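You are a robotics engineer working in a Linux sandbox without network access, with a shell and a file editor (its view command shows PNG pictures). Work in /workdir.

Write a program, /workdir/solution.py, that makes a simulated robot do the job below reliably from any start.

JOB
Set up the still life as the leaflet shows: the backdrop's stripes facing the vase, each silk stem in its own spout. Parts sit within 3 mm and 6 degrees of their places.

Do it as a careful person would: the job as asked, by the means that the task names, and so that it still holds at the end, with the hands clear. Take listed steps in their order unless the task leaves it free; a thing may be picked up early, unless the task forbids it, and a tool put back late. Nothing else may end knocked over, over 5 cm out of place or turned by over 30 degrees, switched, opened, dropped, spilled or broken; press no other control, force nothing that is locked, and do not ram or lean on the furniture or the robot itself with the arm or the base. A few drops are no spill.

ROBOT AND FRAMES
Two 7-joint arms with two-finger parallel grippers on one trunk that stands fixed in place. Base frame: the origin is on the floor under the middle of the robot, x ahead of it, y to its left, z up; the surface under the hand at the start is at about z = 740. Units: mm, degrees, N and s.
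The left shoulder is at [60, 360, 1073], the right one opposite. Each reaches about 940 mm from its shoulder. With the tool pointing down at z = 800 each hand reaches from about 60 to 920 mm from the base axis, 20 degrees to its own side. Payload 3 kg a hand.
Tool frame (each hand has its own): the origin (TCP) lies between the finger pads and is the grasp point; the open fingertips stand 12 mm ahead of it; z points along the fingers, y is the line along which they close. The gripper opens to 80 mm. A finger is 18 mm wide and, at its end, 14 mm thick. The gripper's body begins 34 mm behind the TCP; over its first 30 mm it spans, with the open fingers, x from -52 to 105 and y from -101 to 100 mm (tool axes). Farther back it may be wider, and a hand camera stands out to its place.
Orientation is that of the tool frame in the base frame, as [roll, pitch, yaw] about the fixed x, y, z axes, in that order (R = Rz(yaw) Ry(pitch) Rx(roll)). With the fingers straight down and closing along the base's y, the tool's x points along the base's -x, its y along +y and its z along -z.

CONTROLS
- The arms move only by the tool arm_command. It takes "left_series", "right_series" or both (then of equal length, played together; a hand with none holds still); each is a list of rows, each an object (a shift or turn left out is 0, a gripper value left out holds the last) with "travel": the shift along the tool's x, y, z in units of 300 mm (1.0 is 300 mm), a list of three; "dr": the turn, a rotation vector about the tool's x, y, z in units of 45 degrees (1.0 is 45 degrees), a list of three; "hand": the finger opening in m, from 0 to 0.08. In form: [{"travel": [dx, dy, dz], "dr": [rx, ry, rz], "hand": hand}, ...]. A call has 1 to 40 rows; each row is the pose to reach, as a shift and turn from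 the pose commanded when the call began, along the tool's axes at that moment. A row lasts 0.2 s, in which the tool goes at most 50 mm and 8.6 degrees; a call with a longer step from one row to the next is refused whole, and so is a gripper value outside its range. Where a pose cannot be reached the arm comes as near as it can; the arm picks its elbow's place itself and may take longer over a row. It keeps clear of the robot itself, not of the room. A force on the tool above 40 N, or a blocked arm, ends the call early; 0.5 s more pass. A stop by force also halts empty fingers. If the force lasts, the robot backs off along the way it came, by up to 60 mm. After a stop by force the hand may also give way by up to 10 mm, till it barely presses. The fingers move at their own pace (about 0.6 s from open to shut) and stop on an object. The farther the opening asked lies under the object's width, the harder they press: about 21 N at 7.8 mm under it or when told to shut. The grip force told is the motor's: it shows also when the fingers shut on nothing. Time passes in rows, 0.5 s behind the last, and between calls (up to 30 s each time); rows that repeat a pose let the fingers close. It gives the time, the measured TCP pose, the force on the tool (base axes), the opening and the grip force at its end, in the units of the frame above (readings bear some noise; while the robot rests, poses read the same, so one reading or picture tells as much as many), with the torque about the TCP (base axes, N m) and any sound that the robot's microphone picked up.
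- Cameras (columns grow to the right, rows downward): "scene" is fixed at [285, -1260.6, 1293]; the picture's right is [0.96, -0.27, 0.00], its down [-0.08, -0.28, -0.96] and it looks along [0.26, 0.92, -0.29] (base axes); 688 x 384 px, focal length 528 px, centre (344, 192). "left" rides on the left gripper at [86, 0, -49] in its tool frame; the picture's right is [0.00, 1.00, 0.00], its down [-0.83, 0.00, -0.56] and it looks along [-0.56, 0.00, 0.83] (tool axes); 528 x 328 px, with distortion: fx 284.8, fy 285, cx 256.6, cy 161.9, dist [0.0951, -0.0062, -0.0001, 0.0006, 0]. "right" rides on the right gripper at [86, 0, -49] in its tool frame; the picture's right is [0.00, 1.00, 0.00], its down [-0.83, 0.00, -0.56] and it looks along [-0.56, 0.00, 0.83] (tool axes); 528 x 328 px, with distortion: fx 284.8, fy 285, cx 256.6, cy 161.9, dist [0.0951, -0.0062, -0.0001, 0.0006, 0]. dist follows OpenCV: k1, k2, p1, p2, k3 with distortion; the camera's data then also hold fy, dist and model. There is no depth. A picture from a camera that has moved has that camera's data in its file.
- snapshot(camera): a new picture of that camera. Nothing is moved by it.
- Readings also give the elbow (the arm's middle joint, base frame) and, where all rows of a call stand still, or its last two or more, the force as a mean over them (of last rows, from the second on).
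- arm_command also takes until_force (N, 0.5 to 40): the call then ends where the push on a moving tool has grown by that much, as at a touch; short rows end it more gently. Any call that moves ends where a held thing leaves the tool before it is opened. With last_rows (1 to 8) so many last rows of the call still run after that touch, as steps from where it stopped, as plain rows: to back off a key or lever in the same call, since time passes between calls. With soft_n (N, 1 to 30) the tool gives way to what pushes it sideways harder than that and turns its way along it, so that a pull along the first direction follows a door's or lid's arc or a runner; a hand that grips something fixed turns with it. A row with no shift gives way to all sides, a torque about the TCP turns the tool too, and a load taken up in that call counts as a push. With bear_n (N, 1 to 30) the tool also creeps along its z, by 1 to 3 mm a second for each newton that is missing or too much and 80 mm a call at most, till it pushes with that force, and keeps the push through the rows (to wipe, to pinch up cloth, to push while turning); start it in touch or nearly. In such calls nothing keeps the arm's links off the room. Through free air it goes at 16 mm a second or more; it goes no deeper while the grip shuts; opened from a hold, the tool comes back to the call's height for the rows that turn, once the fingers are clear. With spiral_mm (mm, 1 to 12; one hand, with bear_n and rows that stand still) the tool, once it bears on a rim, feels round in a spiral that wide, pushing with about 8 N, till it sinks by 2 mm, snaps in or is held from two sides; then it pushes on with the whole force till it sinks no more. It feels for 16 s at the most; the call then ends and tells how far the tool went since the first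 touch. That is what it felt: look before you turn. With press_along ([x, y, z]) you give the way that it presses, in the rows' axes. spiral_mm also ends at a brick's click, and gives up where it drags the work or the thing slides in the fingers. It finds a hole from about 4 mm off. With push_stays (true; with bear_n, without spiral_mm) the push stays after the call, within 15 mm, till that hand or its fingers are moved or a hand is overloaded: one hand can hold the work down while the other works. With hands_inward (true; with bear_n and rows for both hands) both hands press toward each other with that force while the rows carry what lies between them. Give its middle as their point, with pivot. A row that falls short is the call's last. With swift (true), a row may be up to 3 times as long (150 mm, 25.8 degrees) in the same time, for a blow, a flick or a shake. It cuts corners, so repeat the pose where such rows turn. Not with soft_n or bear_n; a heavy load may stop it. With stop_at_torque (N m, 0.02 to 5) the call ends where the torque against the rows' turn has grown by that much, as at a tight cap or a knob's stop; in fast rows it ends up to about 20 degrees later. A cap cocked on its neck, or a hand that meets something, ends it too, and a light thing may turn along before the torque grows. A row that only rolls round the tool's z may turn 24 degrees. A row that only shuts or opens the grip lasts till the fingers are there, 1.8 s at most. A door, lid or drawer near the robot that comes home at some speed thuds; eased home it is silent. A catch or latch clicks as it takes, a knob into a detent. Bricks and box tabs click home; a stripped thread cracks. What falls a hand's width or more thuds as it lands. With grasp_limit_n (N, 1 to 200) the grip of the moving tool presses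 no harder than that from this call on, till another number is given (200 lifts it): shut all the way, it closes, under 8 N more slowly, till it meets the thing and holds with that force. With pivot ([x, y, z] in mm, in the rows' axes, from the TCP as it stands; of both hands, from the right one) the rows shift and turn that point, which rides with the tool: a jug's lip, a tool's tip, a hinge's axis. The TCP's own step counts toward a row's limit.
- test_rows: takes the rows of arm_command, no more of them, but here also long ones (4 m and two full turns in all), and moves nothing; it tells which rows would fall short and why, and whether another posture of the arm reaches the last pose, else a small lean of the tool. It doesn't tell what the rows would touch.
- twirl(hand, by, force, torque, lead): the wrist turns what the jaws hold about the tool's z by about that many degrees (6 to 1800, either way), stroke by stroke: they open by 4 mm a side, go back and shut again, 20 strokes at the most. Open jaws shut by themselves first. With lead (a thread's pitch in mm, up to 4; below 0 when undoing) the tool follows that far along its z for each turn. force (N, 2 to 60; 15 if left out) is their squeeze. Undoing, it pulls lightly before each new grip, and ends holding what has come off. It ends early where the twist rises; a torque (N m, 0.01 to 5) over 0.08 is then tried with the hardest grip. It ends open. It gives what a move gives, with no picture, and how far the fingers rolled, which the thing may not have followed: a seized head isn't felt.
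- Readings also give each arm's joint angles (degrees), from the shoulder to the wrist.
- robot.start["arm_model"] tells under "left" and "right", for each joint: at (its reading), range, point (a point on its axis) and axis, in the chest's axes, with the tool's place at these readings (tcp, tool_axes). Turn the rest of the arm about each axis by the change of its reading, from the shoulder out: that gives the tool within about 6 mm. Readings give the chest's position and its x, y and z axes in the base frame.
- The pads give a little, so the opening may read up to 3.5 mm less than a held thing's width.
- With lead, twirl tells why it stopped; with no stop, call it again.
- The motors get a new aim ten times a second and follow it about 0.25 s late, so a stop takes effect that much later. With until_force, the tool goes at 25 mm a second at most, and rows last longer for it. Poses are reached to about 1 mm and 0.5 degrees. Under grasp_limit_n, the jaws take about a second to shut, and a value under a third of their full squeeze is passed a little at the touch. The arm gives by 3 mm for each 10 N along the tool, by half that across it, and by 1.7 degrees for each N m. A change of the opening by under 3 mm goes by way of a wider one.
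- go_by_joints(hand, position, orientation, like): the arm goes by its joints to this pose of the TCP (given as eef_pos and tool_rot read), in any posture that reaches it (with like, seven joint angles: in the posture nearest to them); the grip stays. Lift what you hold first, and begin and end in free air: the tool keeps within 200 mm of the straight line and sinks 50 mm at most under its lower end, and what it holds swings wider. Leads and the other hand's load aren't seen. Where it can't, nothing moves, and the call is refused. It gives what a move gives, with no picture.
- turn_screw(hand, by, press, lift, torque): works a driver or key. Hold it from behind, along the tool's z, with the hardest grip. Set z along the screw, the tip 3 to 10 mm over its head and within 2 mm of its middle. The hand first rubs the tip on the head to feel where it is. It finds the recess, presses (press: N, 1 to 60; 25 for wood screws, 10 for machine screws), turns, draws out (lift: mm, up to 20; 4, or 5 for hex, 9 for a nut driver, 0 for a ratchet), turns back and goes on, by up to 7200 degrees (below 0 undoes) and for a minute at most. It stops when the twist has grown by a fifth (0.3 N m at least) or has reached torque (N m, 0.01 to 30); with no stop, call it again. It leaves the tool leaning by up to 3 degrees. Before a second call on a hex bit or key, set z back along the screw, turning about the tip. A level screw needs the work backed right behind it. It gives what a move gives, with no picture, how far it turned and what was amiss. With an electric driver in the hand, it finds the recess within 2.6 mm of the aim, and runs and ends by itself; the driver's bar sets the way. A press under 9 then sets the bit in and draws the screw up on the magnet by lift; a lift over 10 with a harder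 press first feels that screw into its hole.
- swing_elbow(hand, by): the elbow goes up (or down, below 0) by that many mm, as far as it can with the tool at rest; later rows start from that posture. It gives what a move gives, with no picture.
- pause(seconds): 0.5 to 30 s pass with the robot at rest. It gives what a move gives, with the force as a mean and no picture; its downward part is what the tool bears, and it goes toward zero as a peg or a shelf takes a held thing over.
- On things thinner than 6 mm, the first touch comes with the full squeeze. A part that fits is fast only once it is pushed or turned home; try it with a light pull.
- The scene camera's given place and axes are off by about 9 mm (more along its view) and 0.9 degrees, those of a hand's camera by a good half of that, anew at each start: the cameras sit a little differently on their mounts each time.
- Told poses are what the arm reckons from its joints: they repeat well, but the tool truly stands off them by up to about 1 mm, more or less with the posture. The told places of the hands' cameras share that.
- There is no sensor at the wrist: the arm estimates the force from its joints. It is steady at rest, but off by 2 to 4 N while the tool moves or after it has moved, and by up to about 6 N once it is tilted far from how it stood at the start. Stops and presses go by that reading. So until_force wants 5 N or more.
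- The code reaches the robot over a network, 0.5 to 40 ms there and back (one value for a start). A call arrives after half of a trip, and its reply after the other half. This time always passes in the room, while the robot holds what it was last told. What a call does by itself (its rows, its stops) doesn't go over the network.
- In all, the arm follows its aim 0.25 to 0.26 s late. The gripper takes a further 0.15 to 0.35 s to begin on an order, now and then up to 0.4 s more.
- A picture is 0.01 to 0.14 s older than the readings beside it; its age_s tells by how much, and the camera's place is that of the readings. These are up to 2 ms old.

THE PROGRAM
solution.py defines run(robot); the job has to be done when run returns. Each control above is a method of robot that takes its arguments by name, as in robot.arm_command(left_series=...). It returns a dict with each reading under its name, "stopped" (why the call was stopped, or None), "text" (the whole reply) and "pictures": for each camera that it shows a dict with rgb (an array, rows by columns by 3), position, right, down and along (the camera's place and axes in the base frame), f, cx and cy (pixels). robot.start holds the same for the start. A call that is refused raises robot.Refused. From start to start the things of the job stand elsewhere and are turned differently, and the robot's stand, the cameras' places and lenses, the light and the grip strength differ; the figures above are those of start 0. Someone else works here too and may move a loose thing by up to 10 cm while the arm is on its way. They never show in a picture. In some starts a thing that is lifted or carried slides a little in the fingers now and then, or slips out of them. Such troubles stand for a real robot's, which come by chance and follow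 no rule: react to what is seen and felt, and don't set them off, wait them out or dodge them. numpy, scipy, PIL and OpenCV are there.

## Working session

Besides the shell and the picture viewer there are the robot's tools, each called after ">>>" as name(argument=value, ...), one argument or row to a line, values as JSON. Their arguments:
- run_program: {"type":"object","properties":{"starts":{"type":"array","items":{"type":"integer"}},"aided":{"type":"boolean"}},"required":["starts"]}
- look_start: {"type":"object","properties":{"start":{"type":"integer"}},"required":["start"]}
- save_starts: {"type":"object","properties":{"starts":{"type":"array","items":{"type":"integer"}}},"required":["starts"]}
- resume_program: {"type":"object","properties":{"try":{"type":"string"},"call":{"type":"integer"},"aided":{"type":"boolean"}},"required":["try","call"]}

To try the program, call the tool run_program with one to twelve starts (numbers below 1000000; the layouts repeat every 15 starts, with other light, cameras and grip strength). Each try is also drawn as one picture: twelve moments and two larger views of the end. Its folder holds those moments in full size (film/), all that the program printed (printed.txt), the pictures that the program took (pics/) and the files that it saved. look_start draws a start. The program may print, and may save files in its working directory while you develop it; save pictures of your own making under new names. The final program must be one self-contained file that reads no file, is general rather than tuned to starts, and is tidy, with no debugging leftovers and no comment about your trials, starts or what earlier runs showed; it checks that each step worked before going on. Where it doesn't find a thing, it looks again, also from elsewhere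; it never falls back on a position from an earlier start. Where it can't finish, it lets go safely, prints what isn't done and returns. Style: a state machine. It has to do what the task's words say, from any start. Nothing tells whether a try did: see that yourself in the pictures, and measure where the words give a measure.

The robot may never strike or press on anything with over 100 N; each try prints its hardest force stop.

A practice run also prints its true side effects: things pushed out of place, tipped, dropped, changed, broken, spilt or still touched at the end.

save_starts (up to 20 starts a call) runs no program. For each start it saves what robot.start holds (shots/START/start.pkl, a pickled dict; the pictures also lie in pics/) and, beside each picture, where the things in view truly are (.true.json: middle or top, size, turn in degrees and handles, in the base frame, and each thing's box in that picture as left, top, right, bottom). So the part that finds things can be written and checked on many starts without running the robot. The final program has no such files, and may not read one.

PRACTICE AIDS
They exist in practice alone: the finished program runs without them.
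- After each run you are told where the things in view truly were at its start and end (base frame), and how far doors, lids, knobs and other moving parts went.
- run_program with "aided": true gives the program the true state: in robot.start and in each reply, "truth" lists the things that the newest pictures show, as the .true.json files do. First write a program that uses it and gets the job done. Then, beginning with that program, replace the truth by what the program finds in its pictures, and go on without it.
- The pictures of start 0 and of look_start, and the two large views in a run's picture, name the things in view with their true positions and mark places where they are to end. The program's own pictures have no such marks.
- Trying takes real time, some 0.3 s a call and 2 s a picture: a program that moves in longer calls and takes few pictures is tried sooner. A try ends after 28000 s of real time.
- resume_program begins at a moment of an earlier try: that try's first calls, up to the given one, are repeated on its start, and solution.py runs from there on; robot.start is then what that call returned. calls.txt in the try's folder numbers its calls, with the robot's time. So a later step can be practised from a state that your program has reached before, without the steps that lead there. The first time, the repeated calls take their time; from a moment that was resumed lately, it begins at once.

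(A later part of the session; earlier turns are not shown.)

```bash
cd /workdir/dev; cat src/e_*.py src/f_*.py
```

```text
# ---------------------------------------------------------------- finding things in pictures

def rim(low, high, step):
    """Points round a level rectangle."""
    points = lattice(low, high, step)
    return points[np.isclose(points[:, :2], low[:2]).any(1) | np.isclose(points[:, :2], high[:2]).any(1)]


def find_stage(view):
    probes = [(rim((-66, -130, 0), (40, 130, 0), 35), "white", 1),
              (rim((-100, -165, BOARD_LEVEL), (108, 165, BOARD_LEVEL), 40), "white", -0.7),
              (apply(RING, oval(24.5, 40.6, 2.6, 16)), "white", -0.3)]
    poses = spread_out(pose((0, 0, STAGE_HEIGHT)), (480, -300, 0), (900, 300, 0), 8, (-10, 0, 10))
    for guess in peaks(poses, evidence([view], poses, probes), 4, 30):
        T, share = fit(STAGE, guess, [view], (15, 15, 6, 0.5, 0.5, 6), (12, 8, 5, 3, 2, 2))
        if share > 0.45:
            return pose((*T[:2, 3], STAGE_HEIGHT), axes(Z, T[:3, 0]))
    return None


def find_leaflet(views, stage):
    inside = np.r_[line((0, -200, 5), (0, 200, 5), 25), line((0, 204, 5), (0, 204, 120), 25)]
    probes = [(apply(LEAFLET_LEAN, inside), "white", 1),
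              (np.r_[line((-9, -200, 0), (-9, 200, 0), 25), line((-4, 222, 0), (40, 222, 0), 9)], "white", -1)]
    poses = spread_out(stage, (130, -310, TABLE_LEVEL), (260, -200, TABLE_LEVEL), 5, range(-10, 11, 2))
    guess = poses[np.argmax(evidence(views, poses, probes))]
    T, share = fit(LEAFLET, guess, views, (6, 10, 0, 0, 0, 2), (6, 4, 3, 2))
    return T if share > 0.2 else None


def views_of(views, T, part, count=5):
    """The nearest few views that show a part."""
    points = apply(T, part.balls[:, :3])
    shown = [(view.shows(view.project(points), view.depth(points)).mean(), view) for view in views]
    shown = [(norm(view.eye - points.mean(0)) / share, k, view) for k, (share, view) in enumerate(shown) if share > 0.3]
    return [view for *_, view in sorted(shown)[:count]]


def refit(part, T, views, loose=3.0, shape=None, wobble=0.7):
    """A part's pose as the views show it, if it is about at T; else None."""
    spread = [loose] * 5 + [0 if isinstance(part, Flower) else 2 * loose]
    wobble *= len(views) > 1
    reaches = (12, 8, 5, 3, 2, 2)
    if isinstance(part, Leaf):
        T = max((fit(shape or part.shape, T @ twin, views, spread, reaches) for twin in part.twins), key=lambda f: f[1])[0]
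        reaches = (5, 3, 2, 2)
    T, share = fit(shape or part.shape, T, views, spread, reaches, wobble)
    if isinstance(part, Stem) and shape is None:
        shifts = np.arange(-24.0, 25)
        scores = evidence(views, [T @ pose(s * Z) for s in shifts], part.ends) - 0.005 * abs(shifts)
        T, share = fit(part.shape, T @ pose(shifts[np.argmax(scores)] * Z), views, spread, (5, 3, 2, 2), wobble)
    if share < 0.4:
        return None
    return T if shape else part.sharpened(T, views, loose)


def find_backdrop(views, stage):
    """In the holder or the slot, either way round."""
    part = PARTS["backdrop"]
    poses = np.array([stage @ place @ pose(y * Y) @ half for place in (HOLDER, SLOT)
                      for y in range(-100, 101, 4) for half in Part.twins])
    facing = [[view for view in views if unit(view.eye - apply(T, part.middle)) @ T[:3, 0] < -0.25] for T in poses]
    scores = [evidence(near, [T], part.probes)[0] for T, near in zip(poses, facing)]
    best = np.argmax(scores)
    near = views_of(facing[best], poses[best], part)
    return refit(part, poses[best], near, 4) if scores[best] > 0.5 and near else None


def standing(stage, low, high, step, yaws):
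    """Upright poses all over a rectangle, each on the table, the board or the stage."""
    poses = spread_out(np.eye(4), (*low, TABLE_LEVEL), (*high, TABLE_LEVEL), step, yaws)
    for low, high in (BOARD, PLINTH):
        poses[((poses[:, :2, 3] > low[:2]) & (poses[:, :2, 3] < high[:2])).all(1), 2, 3] = high[2]
    return stage @ poses


def find_solid(name, views, stage, room, seat):
    """The vase or the lid: first the likely places, then the best fit among its turns at each."""
    part, best = PARTS[name], (0.42, None)
    poses = standing(stage, (-270, -480), (340, 480), 12, (0, 60, 120))
    poses = np.array([*poses[room.distance(poses[:, :3, 3] + 30 * Z) > 15], *([] if seat is None else [seat])])
    tilts = [(0, 0, 0)] + [(0, 28, 0), (0, -28, 0), (16, 0, 0), (-16, 0, 0)] * (name == "lid")
    turns = [turn(Z, yaw) @ from_rotvec(tilt) for yaw in range(0, 180, 15) for tilt in tilts]
    for place in peaks(poses, evidence(views, poses, part.probes), 5, 60):
        near = views_of(views, place, part)
        poses = np.array([pose(place[:3, 3] + part.middle + by - R @ part.middle, R)
                          for R in turns for by in lattice((-10, -10, -6), (10, 10, 6), 7)])
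        scores = evidence(near, poses, part.probes).reshape(len(turns), -1)
        for k in np.argsort(-scores.max(1))[:4] if len(near) > 1 and best[0] < 0.6 else ():
            guess = poses[k * scores.shape[1] + np.argmax(scores[k])]
            T, share = fit(part.shape, guess, [copy.copy(view) for view in near], (10, 10, 10, 12, 12, 12),
                           (10, 8, 6, 4, 3, 2, 2), wobble=0.7)
            if share > best[0] and evidence(near, [T], part.probes)[0] > 0.6:
                best = share, T
    return best[1]


def strokes(view, known):
    """Straight green strokes that no known stem explains, each as the normal of its plane of sight and its end rays."""
    mask = (view.channel("green") > 0.018) & (view.open_to > 30)
    for name in set(known) & set(STEMS):
        for low, high, rounding in PARTS[name].boxes:
            mask &= ~view.hull(apply(known[name], corners(np.subtract(low, rounding), np.add(high, rounding))), 3)
    count, labels = cv2.connectedComponents(cv2.dilate(mask.astype(np.uint8), None, iterations=2))
    pixels, labels, found = np.argwhere(mask)[:, ::-1], labels[mask], []
    random = np.random.default_rng(0)
    for label in np.nonzero(np.bincount(labels, minlength=count) > 20)[0]:
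        rays = view.rays(pixels[labels == label])
        for _ in range(3):
            if len(rays) < 20:
                break
            normals = unit(np.cross(*rays[random.integers(len(rays), size=(2, 60))]))
            off = abs(rays @ normals.T) * view.f[0]
            near = off[:, np.argmax((off < 2).sum(0) * (norm(normals) > 0.5))] < 5
            for _ in range(2):
                normal, way, _ = np.linalg.eigh(rays[near].T @ rays[near])[1].T
                near = abs(rays @ normal) * view.f[0] < 4
            run = rays[near] @ way
            if len(run) > 12 and np.ptp(run) * view.f[0] > 14:
                found.append((view, normal, rays[near][[np.argmin(run), np.argmax(run)]]))
            rays = rays[abs(rays @ normal) * view.f[0] > 6]
    return found


def over_table(stage, point):
    x, y, z = apply(inv(stage), point)
    return -300 < x < 420 and -520 < y < 620 and -40 < z < 280


def green_lines(views, stage, known):
    """Lines in space along which the views agree on green: poses at their middles, z along them."""
    poses = []
    for (one, n1, rays1), (two, n2, rays2) in itertools.combinations([s for v in views for s in strokes(v, known)], 2):
        if one is two or norm(np.cross(n1, n2)) < 0.12:
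            continue
        way = unit(np.cross(n1, n2))
        ends = np.array([a.eye + rays * ((b.eye - a.eye) @ n / (rays @ n + 1e-9))[:, None]
                         for a, rays, b, n in ((one, rays1, two, n2), (two, rays2, one, n1))])
        run = np.sort(ends @ way, axis=1)
        low, high = run[:, 0].max(), run[:, 1].min()
        middle = ends[0, 0] + way * ((low + high) / 2 - ends[0, 0] @ way)
        if high - low > 20 and np.ptp(run) < 200 and over_table(stage, middle):
            poses.append(pose(middle, axes(way, -Z if abs(way[2]) < 0.95 else X)))
    if not poses:
        return []
    scores = evidence(views, poses, [(line(-25 * Z, 25 * Z, 5), "stalk", 1)])
    lines = []
    for k in np.argsort(-scores)[:200]:
        ends = apply(poses[k], [-20 * Z, 20 * Z])
        if scores[k] > 0.4 and all(norm(apply(inv(T), ends)[:, :2]).max() > 5 for T in lines):
            lines.append(poses[k])
    return lines[:24]


def find_stems(names, views, stage, known, seats):
    """Tries each stem in the rack's holes, in its seat and along the green lines, to see where it fits best."""
    lines, offers, found = green_lines(views, stage, known), [], {}
    for name in names:
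        part = PARTS[name]
        rolls = range(0, 180, 30) if part.is_leaf else (0,)
        holes = [stage @ pose(hole) for hole in RACK_HOLES] + [seats[name]] * (seats[name] is not None)
        groups = [(0.3, [T @ pose(R=from_rotvec(tilt) @ turn(Z, roll)) for roll in rolls
                         for tilt in lattice((-2.5, -2.5, 0), (2.5, 2.5, 0), 2.5)]) for T in holes]
        groups += [(0, [T @ pose(R=turn(X, flip) @ turn(Z, roll)) @ pose(-s * Z) for flip in (0, 180) for roll in rolls
                        for s in np.arange(8, part.length if part.is_leaf else part.bare, 3)]) for T in lines]
        for bonus, poses in groups:
            scores = evidence(views_of(views, poses[len(poses) // 4], part, 8), poses, part.probes)
            offers.append((scores.max() + bonus, name, poses[np.argmax(scores)], part.sunk_shape if bonus else None))
    for score, name, T, shape in sorted(offers, key=lambda offer: -offer[0]):
        middle = apply(T, PARTS[name].bare / 2 * Z)
        taken = any(norm(apply(inv(K), middle) * [1, 1, 0]) < 3 and norm(apply(K, 70 * Z) - middle) < 80
                    for other, K in {**known, **found}.items() if other in STEMS)
        near = [copy.copy(view) for view in views_of(views, T, PARTS[name])]
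        if score > 1.1 and name not in found and not taken and len(near) > 1:
            T = refit(PARTS[name], T, near, 3, shape)
            if T is not None:
                found[name] = T
    return found


def green_spots(views, stage, known):
    """Places at which some picture shows a stroke that is still unexplained, the longest first."""
    spots = []
    for view, _, rays in sorted((s for v in views for s in strokes(v, known)), key=lambda s: s[2][0] @ s[2][1]):
        ray = rays.mean(0)
        spot = view.eye + ray * (STAGE_HEIGHT - view.eye[2]) / min(ray[2], -1e-3)
        if over_table(stage, spot) and all(norm(spot - other) > 90 for other in spots):
            spots.append(spot)
    return spots[:3]


# ---------------------------------------------------------------- the bench and the ways of looking at it

def sight_line(azimuth, elevation):
    return turn(Z, azimuth) @ turn(Y, elevation) @ X


def eye_pose(target, distance, azimuth, elevation, roll=0):
    """The tool pose from which the hand's camera looks at a point."""
    sight = sight_line(azimuth, elevation)
    return pose(target - distance * sight, axes(sight, turn(Z, azimuth) @ Y) @ turn(Z, roll)) @ inv(CAMERA)


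class Bench:
    """What is known of the table and the things on it."""

    # Where to look from for an overall view: hand, point in the stage's frame, azimuth, elevation.
    ROUND = [("left", (70, 340, 0), -30, 85), ("left", (-60, 400, 0), -60, 68), ("left", (-70, 290, 0), 10, 55),
             ("left", (-160, 130, 0), -15, 66), ("left", (140, 170, 0), -15, 75), ("right", (150, 20, 0), 25, 72),
             ("right", (60, -260, 0), 30, 70), ("right", (-120, -280, 0), 10, 62), ("right", (-130, -20, 0), 0, 62)]

    def __init__(self, robot):
        self.readings = {k: v for k, v in robot.start.items() if k != "pictures"}
        self.arms = {name: Arm(robot, name, self.readings) for name in HANDS}
        self.stage = self.leaflet = None
        self.places = {}
        self.searching = True
        self.random = np.random.default_rng(1)

    def other(self, arm):
        return self.arms[HANDS[1 - HANDS.index(arm.name)]]

    def nearest_arm(self, point):
        return self.arms["left" if point[1] > 0 else "right"]

    def base_of(self, name):
        """The pose of what a part belongs on: level, at its due height and turned the way of the stage."""
        base = PARTS[name].base
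        if base == "stage":
            return self.stage
        T, seat = self.places[base], self.seat_of(base)
        return pose((*T[:2, 3], seat[2, 3]), axes(Z, T[:3, 0] * np.sign(T[:3, 0] @ seat[:3, 0])))

    def seat_of(self, name):
        """Where a part belongs, or None while what is to bear it is not in place."""
        if PARTS[name].base == "stage" or self.is_seated(PARTS[name].base):
            return self.base_of(name) @ PARTS[name].seat
        return None

    def is_seated(self, name):
        seat = self.seat_of(name)
        if seat is None or name not in self.places:
            return False
        distance, turned = PARTS[name].misfit(self.places[name], seat)
        return distance < 3 + 1.5 * (name in STEMS) and turned < 6

    def is_sunk(self, name):
        """Whether its lower end sticks in a hole or a slot."""
        return self.space(without=name).distance(apply(self.places[name], [12 * Z]))[0] < 0

    def shape_of(self, name):
        """The looks of a part with its lower end hidden, if it is."""
        return PARTS[name].sunk_shape if self.is_sunk(name) else None

    def furniture(self):
        if self.stage is None:
            return [ROBOT_BASE, block(np.eye(4), (300, -2000, 0), (2000, 2000, 1015)),
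                    block(np.eye(4), (1000, -2000, 0), (2000, 2000, 2500))]
        leaflet = self.stage @ pose((135, -255, TABLE_LEVEL)) if self.leaflet is None else self.leaflet
        half = 260 if self.leaflet is None else 214
        return [ROBOT_BASE, block(leaflet @ LEAFLET_LEAN, (-3, -half, 0), (200, half, 332)),
                *(block(self.stage, *box) for box in ROOM + ON_TABLE)]

    def space(self, arm=None, without=None, extra=()):
        """The room, the parts at their places and, for one arm, the other arm."""
        blocks = self.furniture() + list(extra)
        if self.stage is not None and self.searching:
            blocks.append(block(self.stage, (-300, -500, 0), (400, 500, 145)))
            if "backdrop" not in self.places:
                blocks += [block(self.stage @ place, (-15, -230, 0), (15, 230, 252)) for place in (HOLDER,)]
        for name, T in self.places.items():
            if name != without:
                blocks += PARTS[name].blocks(T)
        return Space(blocks, NOTHING if arm is None else self.other(arm).body())

    def look(self, arm):
        blocks = []
        if self.stage is not None:
            blocks = [block(self.stage, *box) for box in ON_TABLE]
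            if "backdrop" in self.places:
                blocks.append(block(self.places["backdrop"], (-1.5, -130, 0), (1.5, 130, 250)))
        other = self.other(arm)
        return arm.look(blocks, other.body(hand=hand_balls(other.opening)))

    def clear_of_stems(self, views, name):
        """The views without what the stems cover, but for this one."""
        spheres = [PARTS[other].balls_at(T) for other, T in self.places.items() if other in STEMS and other != name]
        return [view.behind(np.concatenate([NOTHING, *spheres])) for view in views]

    def go(self, arm, poses, costs, space=None):
        """Goes to the handiest of some tool poses, if there is one that it can get to."""
        space = self.space(arm) if space is None else space
        poses = np.array(poses)
        room = space.hand_room(poses, arm.hand)
        costs = np.array(costs, float) + 0.5 * np.maximum(0, 50 - room)
        guess = costs + [0.02 * d + 0.15 * a for d, a in (gap(arm.T, T) for T in poses)]
        found = []
        for k in np.argsort(guess):
            if not np.isfinite(costs[k]) or len(found) >= 6 and guess[k] > min(found)[0] - 15 or len(found) >= 14:
                break
            way = arm.posture([poses[k]], space, margin=20) if room[k] > 25 else None
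            if way:
                found.append((way[1] + costs[k], k, way[0][0]))
        for _, k, q in sorted(found)[:5]:
            route = arm.route(q, space)
            if route:
                with contextlib.suppress(Barred):
                    arm.travel(route, poses[k])
                    return True
        return False

    def park(self, arm):
        side = 1 if arm.name == "left" else -1
        rest = [pose((x, side * y, z), TOOL_DOWN) for x, y, z in ((340, 560, 1170), (380, 620, 1220), (300, 500, 1250))]
        if min(gap(arm.T, T)[0] for T in rest) > 20 and not self.go(arm, rest, (0, 20, 20)):
            raise Trouble(f"the {arm.name} arm cannot get out of the way")

    def glance(self, arm, target, distance, azimuth, elevation):
        """A picture from about this direction, in a list that is empty if there is no way to take it."""
        self.park(self.other(arm))
        changes = list(itertools.product((0, 60), (0, -20, 20), (0, 10, -15), (0, -35, 35)))
        poses = [eye_pose(target, distance + d, azimuth + a, elevation + e, r) for d, a, e, r in changes]
        return [self.look(arm)] if self.go(arm, poses, np.abs(changes) @ [0.3, 1, 1.5, 0.5]) else []

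    def pictures(self, arm, targets, ways, costs, count, along=None, space=None):
        """Pictures of some points from the best of some ways of looking, from directions that differ well.

        along: the direction of a stem, round which the directions are to differ.
        """
        target, other, views = np.mean(targets, axis=0), self.other(arm), []
        poses = np.array([eye_pose(target, *way) for way in ways])
        eyes, sights = (poses @ CAMERA)[:, :3, 3], (poses @ CAMERA)[:, :3, 2]
        hidden = Space(self.space().blocks, other.body(hand=hand_balls(other.opening))).hidden(eyes, targets)
        costs = np.where(hidden < 0.6, costs + 150 * hidden, np.inf)
        if along is not None:
            costs += 120 * (sights @ along) ** 2
        while len(views) < count and self.go(arm, poses, costs, space):
            views.append(self.look(arm))
            last = views[-1].T[:3, 2]
            apart = angle(sights, last) if along is None else angle(np.cross(sights, along), np.cross(last, along))
            costs = costs + 4 * np.maximum(0, 45 - np.minimum(apart, 180 - apart))
        return views

    def look_round(self, arm, targets, distance, count=2, along=None, facing=None):
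        """Pictures from above and from the sides, with the other arm out of the way. facing: the side to be seen."""
        self.park(self.other(arm))
        ways = np.array(list(itertools.product((0, 70, 140), range(-125, 126, 25), (20, 40, 60, 75, 88), (0, -50, 50))))
        costs = abs(ways - [0, 0, 50, 0]) @ [0.3, 0, 0.4, 0.1]
        if facing is not None:
            costs += 300 * np.maximum(0, 0.6 + np.array([sight_line(a, e) for _, a, e, _ in ways]) @ facing)
        return self.pictures(arm, targets, ways + [distance, 0, 0, 0], costs, count, along)

    def watch(self, arm, targets, distance, elevation, count=2, along=None, space=None):
        """Pictures of the stage from the front and from this arm's side."""
        side = 1 if arm.name == "right" else -1
        ways = np.array(list(itertools.product((0, 45, 100), range(-20, 81, 10), (0, 12, 28), range(-135, 181, 45))))
        costs = abs(ways - [0, 45, 0, 0]) @ [0.35, 0.15, 0.7, 0]
        return self.pictures(arm, targets, (ways + [distance, 0, elevation, 0]) * [1, side, 1, 1], costs, count, along, space)

    def inspect(self, name, arm):
        """Measures a part anew from close by; returns the views, or none if it was not there."""
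        part, T = PARTS[name], self.places[name]
        if name in STEMS:
            targets = apply(T, line(6 * Z, part.bare * Z, 12))
            targets = targets[Space(self.space(without=name).blocks).distance(targets) > 0.5]
            views = self.look_round(arm, targets, 190, along=T[:3, 2])
        elif name == "backdrop":
            views = self.look_round(arm, apply(T, lattice((-4, -90, 130), (-4, 90, 240), 90)), 280, facing=-T[:3, 0])
        else:
            views = self.look_round(arm, apply(T, oval(20, 42, 1.9 * part.middle[2], 6)), 190)
        views = self.clear_of_stems(views, name)
        T = refit(part, T, views, 3, self.shape_of(name)) if len(views) > 1 else None
        if T is None:
            return []
        self.places[name] = T
        return views

    def find_stage(self):
        for name, y, azimuth in (("right", -50, 15), ("left", 50, -15), ("right", -200, 0), ("left", 250, 0)):
            for view in self.glance(self.arms[name], np.array([680, y, STAGE_HEIGHT]), 480, azimuth, 62):
                self.stage = find_stage(view)
            if self.stage is not None:
                return
        raise Trouble("the stage is not to be seen")

    def calibrate(self, arm):
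        """Finds how the camera sits on this hand, and the stage's place, from views all round the stage."""
        side, views = 1 if arm.name == "right" else -1, []
        for azimuth, elevation in ((0, 56), (65, 48), (90, 86), (-45, 52), (-80, 88)):
            views += self.glance(arm, self.stage[:3, 3], 310, side * azimuth, elevation)
        top = apply(self.stage, lattice((-65, -125, 0), (40, 125, 0), 12))
        white = np.concatenate([colours[seen] for colours, seen in (view.sample(view.raw, top) for view in views)])
        white = np.median(white / white.mean(1, keepdims=True).clip(1), axis=0)
        for view in views:
            view.white, view.channels = white.astype(np.float32), {}
        self.stage, share, mount = fit(STAGE, self.stage, views, (10, 10, 3, 0.02, 0.02, 2), (12, 8, 5, 3, 2, 2, 2),
                                       wobble=0.25, mount=(5, 5, 5, 0.6, 0.6, 0.6))
        if share < 0.45 or len(views) < 3:
            raise Trouble(f"the {arm.name} camera does not make out the stage")
        arm.mount, arm.white = arm.mount @ mount, white
        return views

    def overview(self, scatter):
        """Pictures of the whole table, from places that are scattered by so much."""
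        views = []
        for name, point, azimuth, elevation in self.ROUND:
            x, y, a, e = self.random.uniform(-scatter, scatter, 4)
            target = apply(self.stage, np.add(point, (2 * x, 2 * y, 0)))
            views += self.glance(self.arms[name], target, 400, azimuth + a, min(elevation + e / 2, 88))
        return views

    def identify(self, names, views):
        """Enters the places of those of these parts that the views show."""
        if self.leaflet is None:
            self.leaflet = find_leaflet(views, self.stage)
        for name in names:
            if name == "backdrop":
                T = find_backdrop(views, self.stage)
                for view in views * (T is not None):
                    view.cover([block(T, (-1.5, -130, 0), (1.5, 130, 250))])
            elif name not in STEMS:
                T = find_solid(name, views, self.stage, Space(self.furniture()), self.seat_of(name))
            if name not in STEMS and T is not None:
                self.places[name] = T
        for _ in range(2):
            stems = [name for name in names if name in STEMS and name not in self.places]
            if stems:
                seats = {name: self.seat_of(name) for name in stems}
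                self.places.update(find_stems(stems, views, self.stage, self.places, seats))
```

```bash
cd /workdir/dev; cat src/g_*.py
```

```text
# ---------------------------------------------------------------- planning a part's way

class Move:
    """A part's way in one hand: the hold, the part's poses at either end and the arm's posture to begin with."""

    def __init__(self, name, arm, grip, hold, lift, to_seat):
        self.name, self.part, self.arm, self.grip, self.hold = name, PARTS[name], arm, grip, hold
        self.lift, self.to_seat = lift, to_seat
        self.start = self.goal = self.posture = self.cost = None
        self.taken_at = self.lifted_posture = None

    def pick_path(self, start):
        """The tool's poses: looking, ready, at the part, lifted."""
        at = start @ self.hold
        ready = at @ pose(-50 * Z)
        return [shifted(ready, start[:3, :3] @ self.part.peek), ready, at, shifted(at, self.lift)]

    def place_path(self, goal):
        """The tool's poses: arrival, over the place, at the place, drawn back."""
        at = goal @ self.hold
        if self.to_seat:
            over = goal @ self.part.entry[0] @ self.hold
            return [shifted(over, 25 * goal[:3, 2]), over, at, at @ pose(-50 * Z)]
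        return [shifted(at, self.lift), shifted(at, self.lift / 4), at, at @ pose(-50 * Z)]

    @property
    def held(self):
        """Where the part is while it is in the hand."""
        return self.arm.T @ inv(self.hold)


def crowding(space, poses, opening):
    """A cost for each tool pose: how close the hand comes to things there and on its way in; infinite if it hits."""
    space, cost = space.around(poses[:, :3, 3], 260), np.zeros(len(poses))
    checks = [(0, PALM[::9], 4, 0, 0)]
    for back in (0, 20, 45):
        checks += [(back, finger_balls(opening), -0.7, 4, 7), (back, PALM, 4, 22, 1.5)]
    for back, hand, least, plenty, weight in checks:
        free = np.isfinite(cost)
        room = space.hand_room(poses[free] @ pose(-back * Z), hand)
        cost[free] += np.where(room < least, np.inf, weight * (np.maximum(0, plenty - room) + 4 * np.maximum(0, 1 - room))
                               / (1 + back / 10))
    return cost


class Planner(Bench):
    """Chooses what to move next, with which hand and which hold."""

    def __init__(self, robot):
        super().__init__(robot)
        self.tried = {name: [] for name in PARTS}
        self.failures = {(name, hand): 0 for name in PARTS for hand in HANDS}

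    def lift_of(self, name):
        """Out of a hole or slot along the part, else straight up."""
        return 55 * (self.places[name][:3, 2] if self.is_sunk(name) else Z)

    def goals(self, name, to_seat):
        """The poses that a part may be brought to, and their costs."""
        spots = [(self.seat_of(name), 0)] if to_seat else self.free_spots(name)
        twins = np.array(PARTS[name].twins)
        return np.reshape([T @ twins for T, _ in spots], (-1, 4, 4)), np.repeat([cost for _, cost in spots], len(twins))

    def free_spots(self, name):
        """Poses in which a part can lie on the board with room round it, each with a cost."""
        part = PARTS[name]
        if part.rest is None:
            return []
        centre = apply(part.rest, part.middle) * [1, 1, 0]
        poses = spread_out(self.stage, (-170, -330, BOARD_LEVEL), (60, 330, BOARD_LEVEL), 25, range(0, 360, 45))
        poses = poses @ shifted(part.rest, -centre)
        points = part.balls[::3, :3] @ poses[:, :3, :3].transpose(0, 2, 1) + poses[:, None, :3, 3]
        on_board = apply(inv(self.stage), points)[..., :2]
        edge = np.minimum(on_board - BOARD[0][:2], BOARD[1][:2] - on_board).min((1, 2))
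        things = [block(self.stage, *box) for box in ON_TABLE[1:]] + [block(self.stage, (30, -170, 0), (200, 170, 250))]
        things += [b for other, T in self.places.items() if other != name for b in PARTS[other].blocks(T)]
        room = Space(things).hand_room(poses, part.balls[::3])
        costs = np.maximum(0, 45 - room) + np.maximum(0, 50 - edge)
        scores = np.where((room > 12) & (edge > 20), 200 - costs + self.random.uniform(0, 3, len(costs)), 0)
        return [(T, costs[np.argmin(abs(poses - T).sum((1, 2)))]) for T in peaks(poses, scores, 12, 40)]

    @staticmethod
    def reach(arm, paths, costs, space, near, tries=2):
        """The best of some paths that the arm can follow, as (cost, index, first posture)."""
        found = []
        for k in np.argsort(costs)[:3 * tries]:
            if np.isfinite(costs[k]) and len(found) < tries:
                way = arm.posture(paths(k), space, near)
                if way:
                    found.append((costs[k] + way[1], k, way[0][0]))
        return min(found, default=None)

    @staticmethod
    def tool_costs(poses, grip, arms, space):
        """For tool poses: near the end of the reach, pointing upward, or among things."""
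        spare = np.max([arm.chain.spare_reach(poses) for arm in arms], axis=0)
        costs = 2 * np.maximum(0, 20 - spare) + 60 * np.maximum(0, poses[:, 2, 2] + 0.2)
        possible = (poses[:, 2, 2] < 0.4) & (spare > 4)
        costs[~possible] = np.inf
        if possible.any():
            costs[possible] += crowding(space, poses[possible], grip.opening)
        return costs

    def placing_costs(self, grip, hold, goals, arms, space):
        poses = goals[0] @ hold
        return self.tool_costs(poses, grip, arms, space) + 25 * abs(poses[:, 1, 2]) + goals[1]

    @staticmethod
    def crossing(arm, poses):
        """The cost of coming to a seat from the other arm's side, where that one has to watch."""
        inward = poses[:, 1, 2] * (1 if arm.name == "left" else -1)
        return np.where(inward > 0.5, np.inf, 250 * np.maximum(0, inward - 0.15))

    def moves_with(self, grip, name, to_seat, goals, arms, space):
        """A few good ways to take a part to one of the goals with this grip."""
        starts, lift = self.places[name] @ np.array(PARTS[name].twins), self.lift_of(name)
        poses = (starts[None] @ grip.holds[:, None]).reshape(-1, 4, 4)
        costs = np.repeat(grip.costs, len(starts)) + self.tool_costs(poses, grip, arms, space)
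        costs += 25 * (poses[:, 2, 2] + 1) * (len(starts) > 2)
        for tool in self.tried[name]:
            costs += 40 * (norm(poses[:, :3, 3] - tool[:3, 3]) < 6) * (norm(poses[:, :3, 2] - tool[:3, 2]) < 0.2)
        costs, options, moves = costs.reshape(len(grip.holds), -1), [], []
        for k in np.argsort(costs.min(1)):
            if not np.isfinite(costs[k].min()) or len(options) >= 60:
                break
            placing = self.placing_costs(grip, grip.holds[k], goals, arms, space)
            if np.isfinite(placing.min()):
                options.append((costs[k].min() + placing.min(), k, placing))
        for _, k, placing in sorted(options):
            for arm in arms:
                move = Move(name, arm, grip, grip.holds[k], lift, to_seat)
                ends = placing + (self.crossing(arm, goals[0] @ move.hold) + 60 * self.failures[name, arm.name] if to_seat else 0)
                pick = ends.min() < np.inf and self.reach(arm, lambda j: move.pick_path(starts[j]), costs[k], space, arm.home)
                place = pick and self.reach(arm, lambda j: move.place_path(goals[0][j]), ends, space, pick[2])
                if place:
                    move.start, move.posture, move.goal = starts[pick[1]], pick[2], goals[0][place[1]]
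                    move.cost = pick[0] + place[0]
                    moves.append(move)
            if len(moves) >= 8:
                break
        return moves

    def plan(self, name, to_seat, arms=None, extra=()):
        """The best way to take a part to its seat or to a free spot, or None."""
        goals, space, moves = self.goals(name, to_seat), self.space(without=name, extra=extra), []
        for grip in PARTS[name].grips[:1 if to_seat else None]:
            if len(goals[0]) and not any(move.cost < 130 for move in moves):
                moves += self.moves_with(grip, name, to_seat, goals, arms or list(self.arms.values()), space)
        return min(moves, key=lambda move: move.cost, default=None)

    def aim_at_goal(self, move):
        """Chooses the goal for a part that is in the hand, and the posture there; tells whether there is one."""
        goals, space = self.goals(move.name, move.to_seat), self.space()
        if not len(goals[0]):
            return False
        costs = self.placing_costs(move.grip, move.hold, goals, [move.arm], space)
        if move.to_seat:
            costs += np.minimum(self.crossing(move.arm, goals[0] @ move.hold), 200)
        place = self.reach(move.arm, lambda j: move.place_path(goals[0][j]), costs, space, move.arm.q, 6)
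        if place:
            move.goal, move.posture = goals[0][place[1]], place[2]
        return bool(place)

    def in_the_way(self, name):
        """The loose parts that have to be put aside before this one is moved."""
        part, T, seat = PARTS[name], self.places[name], self.seat_of(name)
        rise = unit(self.lift_of(name))
        swept = Space([b for by in range(9, 70, 3) for b in part.blocks(shifted(T, by * rise))])
        landing = Space([b for by in range(0, 70, 10) for b in part.blocks(seat @ pose(by * Z))])
        for other in PARTS:
            if other == name or other not in self.places or self.is_seated(other):
                continue
            spheres = PARTS[other].balls_at(self.places[other])
            near = [(space.distance(spheres[:, :3]) - spheres[:, 3]).min() for space in (swept, landing)]
            x, y, _ = apply(inv(self.stage), spheres[:, :3]).T
            if near[0] < (8 if name == "backdrop" else -0.5) or near[1] < 12:
                yield other
            elif name == "backdrop" and near[1] < 200 and x.max() > 40:
                wall = [block(seat, (-12, -130, 0), (12, 130, 250), 15)]
                if x.mean() > 58 and abs(y.mean()) < 190 or not self.plan(other, False, extra=wall):
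                    yield other

    def next_move(self, name):
        """First what lies in the way; then the part itself, by way of a free spot if no hold suits both ends."""
        for other in self.in_the_way(name):
            move = self.plan(other, False)
            if move:
                return move
        move = self.plan(name, True) or self.plan(name, False)
        middles = {other: apply(T, PARTS[other].middle) for other, T in self.places.items()}
        for other in sorted(middles, key=lambda other: norm(middles[other] - middles[name]))[1:]:
            if not move and not self.is_seated(other) and norm(middles[other] - middles[name]) < 200:
                move = self.plan(other, False)
        if not move:
            raise Trouble(f"there is no way to take the {name}")
        return move
```

```bash
cd /workdir/dev; cat src/h_*.py; cat xlog.py ed.py lg ov.py
```

```text
# ---------------------------------------------------------------- the job

class Job(Planner):
    """The state machine. Each state is a method that does one step, checks it and returns the next state."""

    MOST_MOVES, MOST_SEARCHES, MOST_TROUBLES = 14, 9, 40

    def __init__(self, robot):
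        super().__init__(robot)
        self.robot = robot
        self.calibrated, self.reviewed = [], False
        self.move, self.holding, self.way_back = None, False, []
        self.views, self.hints = [], []
        self.moves = self.searches = self.troubles = self.entries = 0

    def run(self):
        state = self.survey
        while state:
            try:
                state = state()
            except (Trouble, self.robot.Refused) as why:
                print(f"{state.__name__}: {why}")
                self.troubles += 1
                state = self.recover if self.troubles < self.MOST_TROUBLES else self.finish

    # ------------------------------------------------ finding and choosing

    def survey(self):
        if self.stage is None:
            self.find_stage()
        for arm in self.arms.values():
            if arm.name not in self.calibrated:
                self.views += self.calibrate(arm)
                self.calibrated.append(arm.name)
        return self.search

    def search(self):
        """Looks for the parts whose places are unknown: where there is a hint of one, else all over the table."""
        missing = [name for name in PARTS if name not in self.places]
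        self.searches += 1
        if self.hints:
            spot = self.hints.pop(0)
            self.views += self.look_round(self.nearest_arm(spot), spot[None], 300, count=3)
            self.identify(missing, self.views)
        else:
            self.searching = True
            views = self.overview(20 * (self.searches > 1))
            self.views = self.views[-20:] + views
            self.identify(missing, self.views)
            if any(name not in self.places for name in STEMS):
                self.hints = green_spots(views, self.stage, self.places)
        return self.choose

    def choose(self):
        """Takes the leaflet's next step, or what has to be done to make way for it."""
        missing = [name for name in PARTS if name not in self.places]
        if missing and self.searches < self.MOST_SEARCHES:
            return self.search
        self.searching, self.views, self.hints, self.move = False, [], [], None
        name = next((name for name in PARTS if not self.is_seated(name)), None)
        if name is None:
            return self.finish if self.reviewed else self.review
        self.moves += 1
        if name in missing or self.moves > self.MOST_MOVES:
            return self.finish
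        self.move = self.next_move(name)
        return self.inspect_part

    def inspect_part(self):
        """Measures the part from close by and plans again for the place found."""
        name, arm = self.move.name, self.move.arm
        self.views = self.inspect(name, arm)
        if not self.views:
            return self.lose(name)
        if self.is_seated(name):
            return self.choose
        move = self.plan(name, self.move.to_seat, [arm])
        if move is None or self.move.to_seat and any(self.plan(other, False) for other in self.in_the_way(name)):
            return self.choose
        self.move = move
        return self.fetch

    def lose(self, name, hint=None):
        """Forgets where a part is, and begins to search round that place."""
        print(f"the {name} is not where it should be")
        for arm in self.arms.values():
            self.park(arm)
        T = self.places.pop(name, None)
        spot = hint if T is None else apply(T, PARTS[name].middle)
        self.move, self.views, self.searches, self.searching = None, [], 0, True
        self.hints = [np.r_[spot[:2], STAGE_HEIGHT + 10]]
        return self.search

    # ------------------------------------------------ taking and carrying

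    def fetch(self):
        """Brings the hand before the part and has a last look at it."""
        move, arm = self.move, self.move.arm
        self.park(self.other(arm))
        arm.grip(move.grip.opening)
        self.travel(arm, move.posture, move.pick_path(move.start)[0])
        view, shape = self.clear_of_stems([self.look(arm)], move.name)[0], self.shape_of(move.name)
        told = view.T
        seen = refit(move.part, move.start, self.views + [view], 1.5, shape)
        met = [] if seen is None else edges_met(shape or move.part.shape, seen, view)
        if sum(met) < 5 + 0.25 * len(met):
            return self.lose(move.name)
        seen = told @ inv(view.T) @ seen
        if isinstance(move.part, Leaf):
            seen = min((seen @ twin for twin in move.part.twins), key=lambda T: gap(T, move.start)[1])
        move.start = self.places[move.name] = seen
        return self.grasp

    def travel(self, arm, posture, T):
        """Goes to a pose; a load stays low and over the board."""
        bounds = apply(self.stage, [(-150, -330, 0), (120, 330, 230)]) if self.holding else None
        route = arm.route(posture, self.space(arm), bounds)
        if route is None:
            raise Trouble(f"the {arm.name} arm finds no free way")
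        arm.travel(route, T)

    def grasp(self):
        move, arm, grip = self.move, self.move.arm, self.move.grip
        at = move.start @ move.hold
        self.tried[move.name].append(at)
        shifts = np.linspace(-2, 2, 9)
        outside = self.space(without=move.name).hand_room([at @ pose(s * Y) for s in shifts], finger_balls(grip.opening))
        aside = pose(shifts[np.argmax(np.minimum(outside, 3.3 - abs(shifts)) - 0.1 * abs(shifts))] * Y)
        _, ready, at, lifted = (T @ aside for T in move.pick_path(move.start))
        self.way_back = [ready]
        arm.slide(ready, ready @ pose(15 * Z), speed=80, hold=2)
        if arm.slide(arm.aiming_at(at), speed=25, hold=2, until_force=7):
            if gap(arm.T, at)[0] > 3:
                raise Trouble(f"the hand meets something on its way to the {move.name}")
            arm.slide(arm.T @ pose(-0.8 * Z), speed=10)
        if not grip.width[0] < arm.grip(grip.squeeze) < grip.width[1]:
            raise Trouble(f"the fingers read {arm.opening} mm on the {move.name}")
        move.hold, self.holding, self.entries = inv(self.places.pop(move.name)) @ arm.T @ inv(aside), True, 0
        arm.load = move.part.balls_at(inv(move.hold))
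        move.taken_at, self.way_back = at, [lifted]
        self.carry_along(lifted, speed=50)
        move.lifted_posture, self.way_back = arm.q, []
        return self.carry

    def still_held(self):
        return self.move.grip.width[0] < self.move.arm.opening < self.move.grip.width[1]

    def carry_along(self, *poses, **options):
        stopped = self.move.arm.slide(*poses, **options)
        if stopped or not self.still_held():
            raise Trouble(f"the {self.move.name} does not come along: {stopped}")

    def carry(self):
        move, arm = self.move, self.move.arm
        self.park(self.other(arm))
        move.to_seat = move.to_seat and self.aim_at_goal(move)
        if not move.to_seat and not self.aim_at_goal(move):
            move.goal, move.posture = move.taken_at @ inv(move.hold), move.lifted_posture
        self.travel(arm, move.posture, move.place_path(move.goal)[0])
        if not self.still_held():
            raise Trouble(f"the {move.name} has slipped out")
        return self.align if move.to_seat else self.lay_down

    def lay_down(self):
        move, arm = self.move, self.move.arm
        arrival, over, at, _ = move.place_path(move.goal)
        self.way_back = [arrival]
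        if arm.slide(over, at, speed=25, hold=2, until_force=6):
            arm.slide(shifted(arm.T, 0.7 * Z), speed=10)
        self.release()
        return self.choose if self.inspect(move.name, arm) else self.lose(move.name)

    def release(self):
        move, arm = self.move, self.move.arm
        self.places[move.name], self.holding, arm.load = move.held, False, NOTHING
        self.way_back = [arm.T @ pose(-50 * Z)]
        arm.grip(move.grip.opening)
        if arm.slide(*self.way_back, speed=50):
            raise Trouble(f"the hand does not come clear of the {move.name}")
        self.way_back = []

    # ------------------------------------------------ seating

    def agree(self, name, views, loose=0.0):
        """Corrects the views so that all show the stage, or for a stem the lid, at one place; returns those that do."""
        base, shape, T = ("lid", PARTS["lid"].shape, self.base_of(name)) if name in STEMS else ("stage", STAGE, self.stage)
        loose, views = loose * (name in STEMS), self.clear_of_stems(views, name)
        T, _ = fit(shape, T, views, (loose, loose, 0, 0, 0, loose), wobble=1.2)
        views = [view for view in views if edges_met(shape, T, view).sum() > 35]
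        if not views:
            raise Trouble(f"the {base} is not to be seen at its place")
        if loose:
            self.places[base] = T
        return views

    def measure_hold(self, views):
        move = self.move
        T = refit(move.part, move.held, views, 3, wobble=0)
        if T is None or len(views) < 2:
            raise Trouble(f"the {move.name} is not to be made out in the hand")
        T = min((T @ twin for twin in move.part.twins), key=lambda T: gap(T, move.held)[1])
        if max(gap(T, move.held)[0], angle(T[:3, 2], move.held[:3, 2])) > move.part.vague:
            move.hold = inv(T) @ move.arm.T
        move.arm.load = move.part.balls_at(inv(move.hold))
        seats = self.seat_of(move.name) @ np.array(move.part.twins)
        move.goal = min(seats, key=lambda seat: gap(seat, move.goal)[1])

    def align(self):
        """The other hand's camera watches from two sides while the part is brought in line over its seat."""
        move, arm, watcher = self.move, self.move.arm, self.other(self.move.arm)
        path = move.place_path(move.goal)
        postures = arm.trace(arm.q, [arm.T, *path])
        sweep = np.concatenate([arm.body(q) for q in ([arm.q] if postures is None else postures)])
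        arm.settle()
        first = self.watch(watcher, apply(move.goal, move.part.foot), *move.part.watching,
                           along=move.goal[:3, 2] if move.name in STEMS else None, space=Space(self.space().blocks, sweep))
        first = self.agree(move.name, first + [self.look(arm)], 1.0)
        self.measure_hold(first)
        first_tool = arm.T
        if not np.isfinite(crowding(self.space(), (move.goal @ move.hold)[None], move.grip.opening)[0]):
            move.to_seat = False
            return self.carry
        self.way_back = [path[0]]
        for _ in range(4):
            self.carry_along(arm.aiming_at(move.place_path(move.goal)[1]), speed=20, hold=3, until_force=7)
            carried = [view.carried(arm.T @ inv(first_tool)) for view in first]
            self.measure_hold(self.agree(move.name, [self.look(watcher), self.look(arm)]) + carried[:1])
            distance, turned = gap(move.held, move.goal @ move.part.entry[0])
            if distance < 1.6 and turned < 1.5:
                return self.insert
        raise Trouble(f"the {move.name} does not come in line")

    def insert(self):
        """Leads the part in step by step; where it catches, it is drawn back and tried a little to the side."""
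        move, arm, part = self.move, self.move.arm, self.move.part
        self.way_back = [move.goal @ part.entry[0] @ move.hold] + self.way_back
        for start, end in zip(part.entry, part.entry[1:]):
            goal = move.goal
            for nudge in [None, *part.nudges]:
                move.goal = goal if nudge is None else goal @ pose(nudge)
                before, after = (arm.aiming_at(move.goal @ step @ move.hold) for step in (start, end))
                if nudge is not None:
                    self.carry_along(before, speed=15, hold=2)
                stopped = arm.slide(before, after, speed=9, hold=2, until_force=part.push)
                if not self.still_held():
                    raise Trouble(f"the {move.name} has slipped out")
                if not stopped or end is part.entry[-1] and gap(arm.T, after)[0] < part.slack:
                    break
            else:
                raise Trouble(f"the {move.name} does not go in")
        self.release()
        return self.check

    def check(self):
        """Looks whether the part has stayed in its seat."""
        move, watcher = self.move, self.other(self.move.arm)
        views = [self.look(watcher), self.look(move.arm)]
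        self.park(move.arm)
        views += self.watch(watcher, apply(move.goal, move.part.foot), *move.part.watching, count=1)
        T = refit(move.part, self.places[move.name], self.agree(move.name, views), 2, move.part.sunk_shape, wobble=0)
        if T is None:
            return self.lose(move.name)
        self.places[move.name] = T
        if self.is_seated(move.name):
            self.moves = self.searches = 0
        return self.choose

    def review(self):
        """A last look at the whole, from either side."""
        self.reviewed = True
        return self.choose

    # ------------------------------------------------ when something has gone wrong, and the end

    def recover(self):
        """Draws back, and goes on from what the fingers and the pictures tell."""
        if len(self.calibrated) < 2:
            return self.survey
        move, way_back, self.way_back = self.move, self.way_back, []
        if move is None:
            return self.choose
        arm = move.arm
        lost = self.holding and not self.still_held()
        if lost:
            self.holding, arm.load = False, NOTHING
        if way_back and not self.holding:
            arm.grip(move.grip.opening)
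        if way_back:
            arm.slide(*way_back, speed=30)
        if lost:
            return self.lose(move.name, apply(move.held, move.part.middle))
        if self.holding:
            self.entries += 1
            self.failures[move.name, arm.name] += move.to_seat and self.entries == 3
            move.to_seat &= self.entries < 3
            return self.carry if self.entries < 8 else self.finish
        return self.choose

    def let_go(self):
        """Lowers the part till it rests on something, and leaves it there."""
        arm = self.move.arm
        for _ in range(4):
            if arm.slide(shifted(arm.aim, -100 * Z), speed=25, until_force=6):
                break
        self.release()

    def finish(self):
        for arm in self.arms.values():
            try:
                if self.holding:
                    self.let_go()
                self.park(arm)
            except (Trouble, self.robot.Refused) as why:
                print(why)
        undone = [name for name in PARTS if self.stage is None or not self.is_seated(name)]
        print("Not in place: " + ", ".join(undone) if undone else "The still life is set up.")


def run(robot):
    Job(robot).run()


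import pickle,time,os,traceback
np.set_printoptions(suppress=True,precision=2,linewidth=200)
_T0=time.time(); FITS=[]; TRUTH={}; JOB=[None]; NAMES={id(STAGE):'stage',id(LEAFLET):'leaflet'}; NV=[0]
for _n,_p in PARTS.items(): NAMES[id(_p.sunk_shape)]=_n+"_seated"; NAMES[id(getattr(_p,"mouth",0))]="mouth"; NAMES[id(_p.shape)]=_n
def _d(*a): print('  .',*a,file=DBG); DBG.flush()
DBG=open('debug.txt','w')
_print=print
def print(*a,**k):
    _print(*a,**k)
    if 'file' not in k: _print('!!',*a,file=DBG)
def _rel(T):
    j=JOB[0]; T=T if j.stage is None else inv(j.stage)@T
    return f'{T[:3,3].round(1)} z{T[:3,2].round(3)} y{T[:3,1].round(2)}'
def slim(v):
    d=dict(v.__dict__); d['channels']={}; d['raw']=v.raw.astype(np.uint8); d['open_to']=v.open_to.astype(np.float16); return d
_look=Arm.look
def _l(self,*a):
    v=_look(self,*a); v.hand=self.name; v.tool=self.T; v.n=NV[0]; NV[0]+=1
    pickle.dump(slim(v),open(f'v{v.n:03}.pkl','wb'))
    s=v.T[:3,2]; _d(f'view {v.n} {self.name} az{np.degrees(np.arctan2(s[1],s[0])):.0f} el{-np.degrees(np.arcsin(s[2])):.0f} eye',(v.eye-(0 if JOB[0].stage is None else JOB[0].stage[:3,3])).round())
    return v
Arm.look=_l
_fit=fit
def fit(shape,T,views,spread,*a,**k):
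    before=[v.T for v in views]; r=_fit(shape,T,views,spread,*a,**k); nm=NAMES.get(id(shape),'rod')
    FITS.append(dict(name=nm,T0=T,T=r[0],share=r[1],views=[v.n for v in views],before=before,after=[v.T for v in views],white=[v.white for v in views],state=STATE[0]))
    if STATE[0] not in('survey','search'):
        _d(f'fit#{len(FITS)-1} {nm} v{[v.n for v in views]} sh{r[1]:.2f} met{[int(edges_met(shape,r[0],v).sum()) for v in views]} d{(inv(T)@r[0])[:3,3].round(1)} r{rotvec(inv(T)@r[0]).round(1)}',_rel(r[0]))
    return r
STATE=['']; CALLS=[0]
class Spy:
    def __init__(s,r): s.r=r; s.Refused=r.Refused; s.start=r.start
    def __getattr__(s,n):
        f=getattr(s.r,n)
        def g(**k):
            CALLS[0]+=1
            try: r=f(**k)
            except s.Refused as e: _d('REFUSED',n,str(e)[:150]); raise
            for t in r.get('truth') or []: TRUTH[t['name']]=t
            if n=='arm_command':
                h='left' if 'left_series' in k else 'right'
                _d(f'#{CALLS[0]} cmd {h} rows{len(k[h+"_series"])} op{r[h+"_opening"]} F{r[h+"_contact_force"]} M{r[h+"_wrist_torque"]}',r.get('stopped') or '',r.get('sound') or '')
            elif n=='go_by_joints' and JOB[0].holding and JOB[0].move.arm.name==k['hand']:
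                a=JOB[0].move.arm; a.note(r); _d(f'#{CALLS[0]} carry to',apply(inv(JOB[0].stage)@a.T,a.load[:,:3].mean(0)).round(),r.get('stopped') or '',r.get('sound') or '')
            elif r.get('stopped') or r.get('sound'): _d(f'#{CALLS[0]}',n,r.get('stopped'),r.get('sound'))
            return r
        return g
def _wrap(n):
    f=getattr(Job,n)
    def g(self):
        STATE[0]=n; m=self.move
        _print(f'{n} #{CALLS[0]} t{self.readings["time"]:.0f} r{time.time()-_T0:.0f} cpu{time.process_time():.0f}',f'{m.name} {m.arm.name} {"seat" if m.to_seat else "ASIDE"} c{m.cost:.0f} o{m.grip.opening} hold{m.hold[:3,3].round(1)} z{m.hold[:3,2].round(2)}' if m and n in('inspect_part','fetch','carry','insert') else '',file=DBG)
        if n=='choose':
            for k,T in self.places.items():
                if SEEN.get(k) is not T and (k not in SEEN or gap(SEEN[k],T)[0]>1): _d('place',k,_rel(T),'SEATED' if self.is_seated(k) else '',np.round(PARTS[k].misfit(T,self.seat_of(k)),1) if self.seat_of(k) is not None else '')
                SEEN[k]=T
        if n in('choose','finish'): pickle.dump(dict(fits=FITS,stage=self.stage,leaflet=self.leaflet,places=self.places),open('fits.pkl','wb'))
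        if n=='choose': pickle.dump(dict(stage=self.stage,leaflet=self.leaflet,places=self.places,tried=self.tried,arms={h:(a.mount,a.white,a.home,a.aim) for h,a in self.arms.items()},model=self.robot.start['arm_model']),open(f'state{CALLS[0]:03}.pkl','wb'))
        return f(self)
    g.__name__=n; setattr(Job,n,g)
SEEN={}
for _n in 'survey search choose inspect_part fetch grasp carry lay_down align insert check review recover finish'.split(): _wrap(_n)
def run(robot):
    st=None
    if os.path.exists('/workdir/dev/resume.txt') and 'arm_model' not in robot.start:
        st=pickle.load(open(open('/workdir/dev/resume.txt').read().strip(),'rb')); robot.start['arm_model']=st['model']
    j=JOB[0]=Job(Spy(robot))
    if st:
        j.stage,j.leaflet,j.places,j.tried=st['stage'],st['leaflet'],st['places'],st['tried']; j.calibrated=list(HANDS)
        for h,a in j.arms.items(): a.mount,a.white,a.home,a.aim=st['arms'][h]
        j.survey=j.choose
    try: j.run()
    except Exception: print(traceback.format_exc())
    pickle.dump(dict(fits=FITS,stage=j.stage,leaflet=j.leaflet,places=j.places),open('fits.pkl','wb'))
    _print('stage',j.stage[:3,3],'calls',CALLS[0],'real',round(time.time()-_T0))
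def sub(f,a,b):
    f='/workdir/dev/src/'+{'a':'a_head','b':'b_arm','c':'c_view','d':'d_parts','e':'e_find','f':'f_bench','g':'g_plan','h':'h_job'}[f]+'.py'
    s=open(f).read(); assert s.count(a)==1,(f,s.count(a),a); open(f,'w').write(s.replace(a,b,1))
def cut(f,a,b,new):
    f='/workdir/dev/src/'+{'a':'a_head','b':'b_arm','c':'c_view','d':'d_parts','e':'e_find','f':'f_bench','g':'g_plan','h':'h_job'}[f]+'.py'
    s=open(f).read(); assert s.count(a)==1,(f,s.count(a),a); i=s.index(a); j=s.index(b,i+1) if b else len(s); open(f,'w').write(s[:i]+new+s[j:])
#!/bin/bash
# lg RUN from-pattern lines [width]
awk -v p="$2" '$0~p{f=1} f' /workdir/runs/*$1/debug.txt | grep -v 'fit#.* rod ' | sed 's/  */ /g; s/\[ /[/g; s/ \]/]/g; s/stopped in row/STOP row/; s/the force on the tool changed by as much as was asked.*//' | head -$3 | cut -c1-${4:-130}
from dv import *
import sys
def R(run): return glob.glob(f'/workdir/runs/{int(run):03}_*')[0] if str(run).isdigit() else glob.glob(f'/workdir/runs/{run}*')[0]
def shape_named(n):
    return STAGE if n=='stage' else LEAFLET if n=='leaflet' else PARTS[n[:-7]].sunk_shape if n.endswith('_seated') else PARTS['vase'].mouth if n=='mouth' else Rod(0,78,True) if n=='rod' else PARTS[n].shape
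def fit_views(d,k,after=True):
    f=load(d+'/fits.pkl')['fits'][k]; vs=[]
    for n,T,w in zip(f['views'],f['after' if after else 'before'],f['white']):
        v=fat(load(f'{d}/v{n:03}.pkl')); v.T=T; v.white=w; vs.append(v)
    return f,vs
if __name__=='__main__':
    d=R(sys.argv[1]); s=float(sys.argv[2]); crop=tuple(map(int,sys.argv[3].split('x'))) if sys.argv[3]!='0' else None; ims=[]
    for k in sys.argv[5:]:
        if k[0]=='v': ims.append(cv2.resize(bgr(fat(load(f'{d}/v{int(k[1:]):03}.pkl')),True),None,fx=s,fy=s)); continue
        f,vs=fit_views(d,int(k))
        for v in vs:
            try: im=draw(v,[(shape_named(f['name']),f['T'])],s,crop)
            except Exception: im=draw(v,[],s)[:crop[1],:crop[0]]
            im=np.ascontiguousarray(im); cv2.putText(im,f'{k}:v{v.n}',(4,14),0,.5,(0,255,255),1); ims.append(im)
    mont(ims,'/tmp/o.png',int(sys.argv[4]))
```

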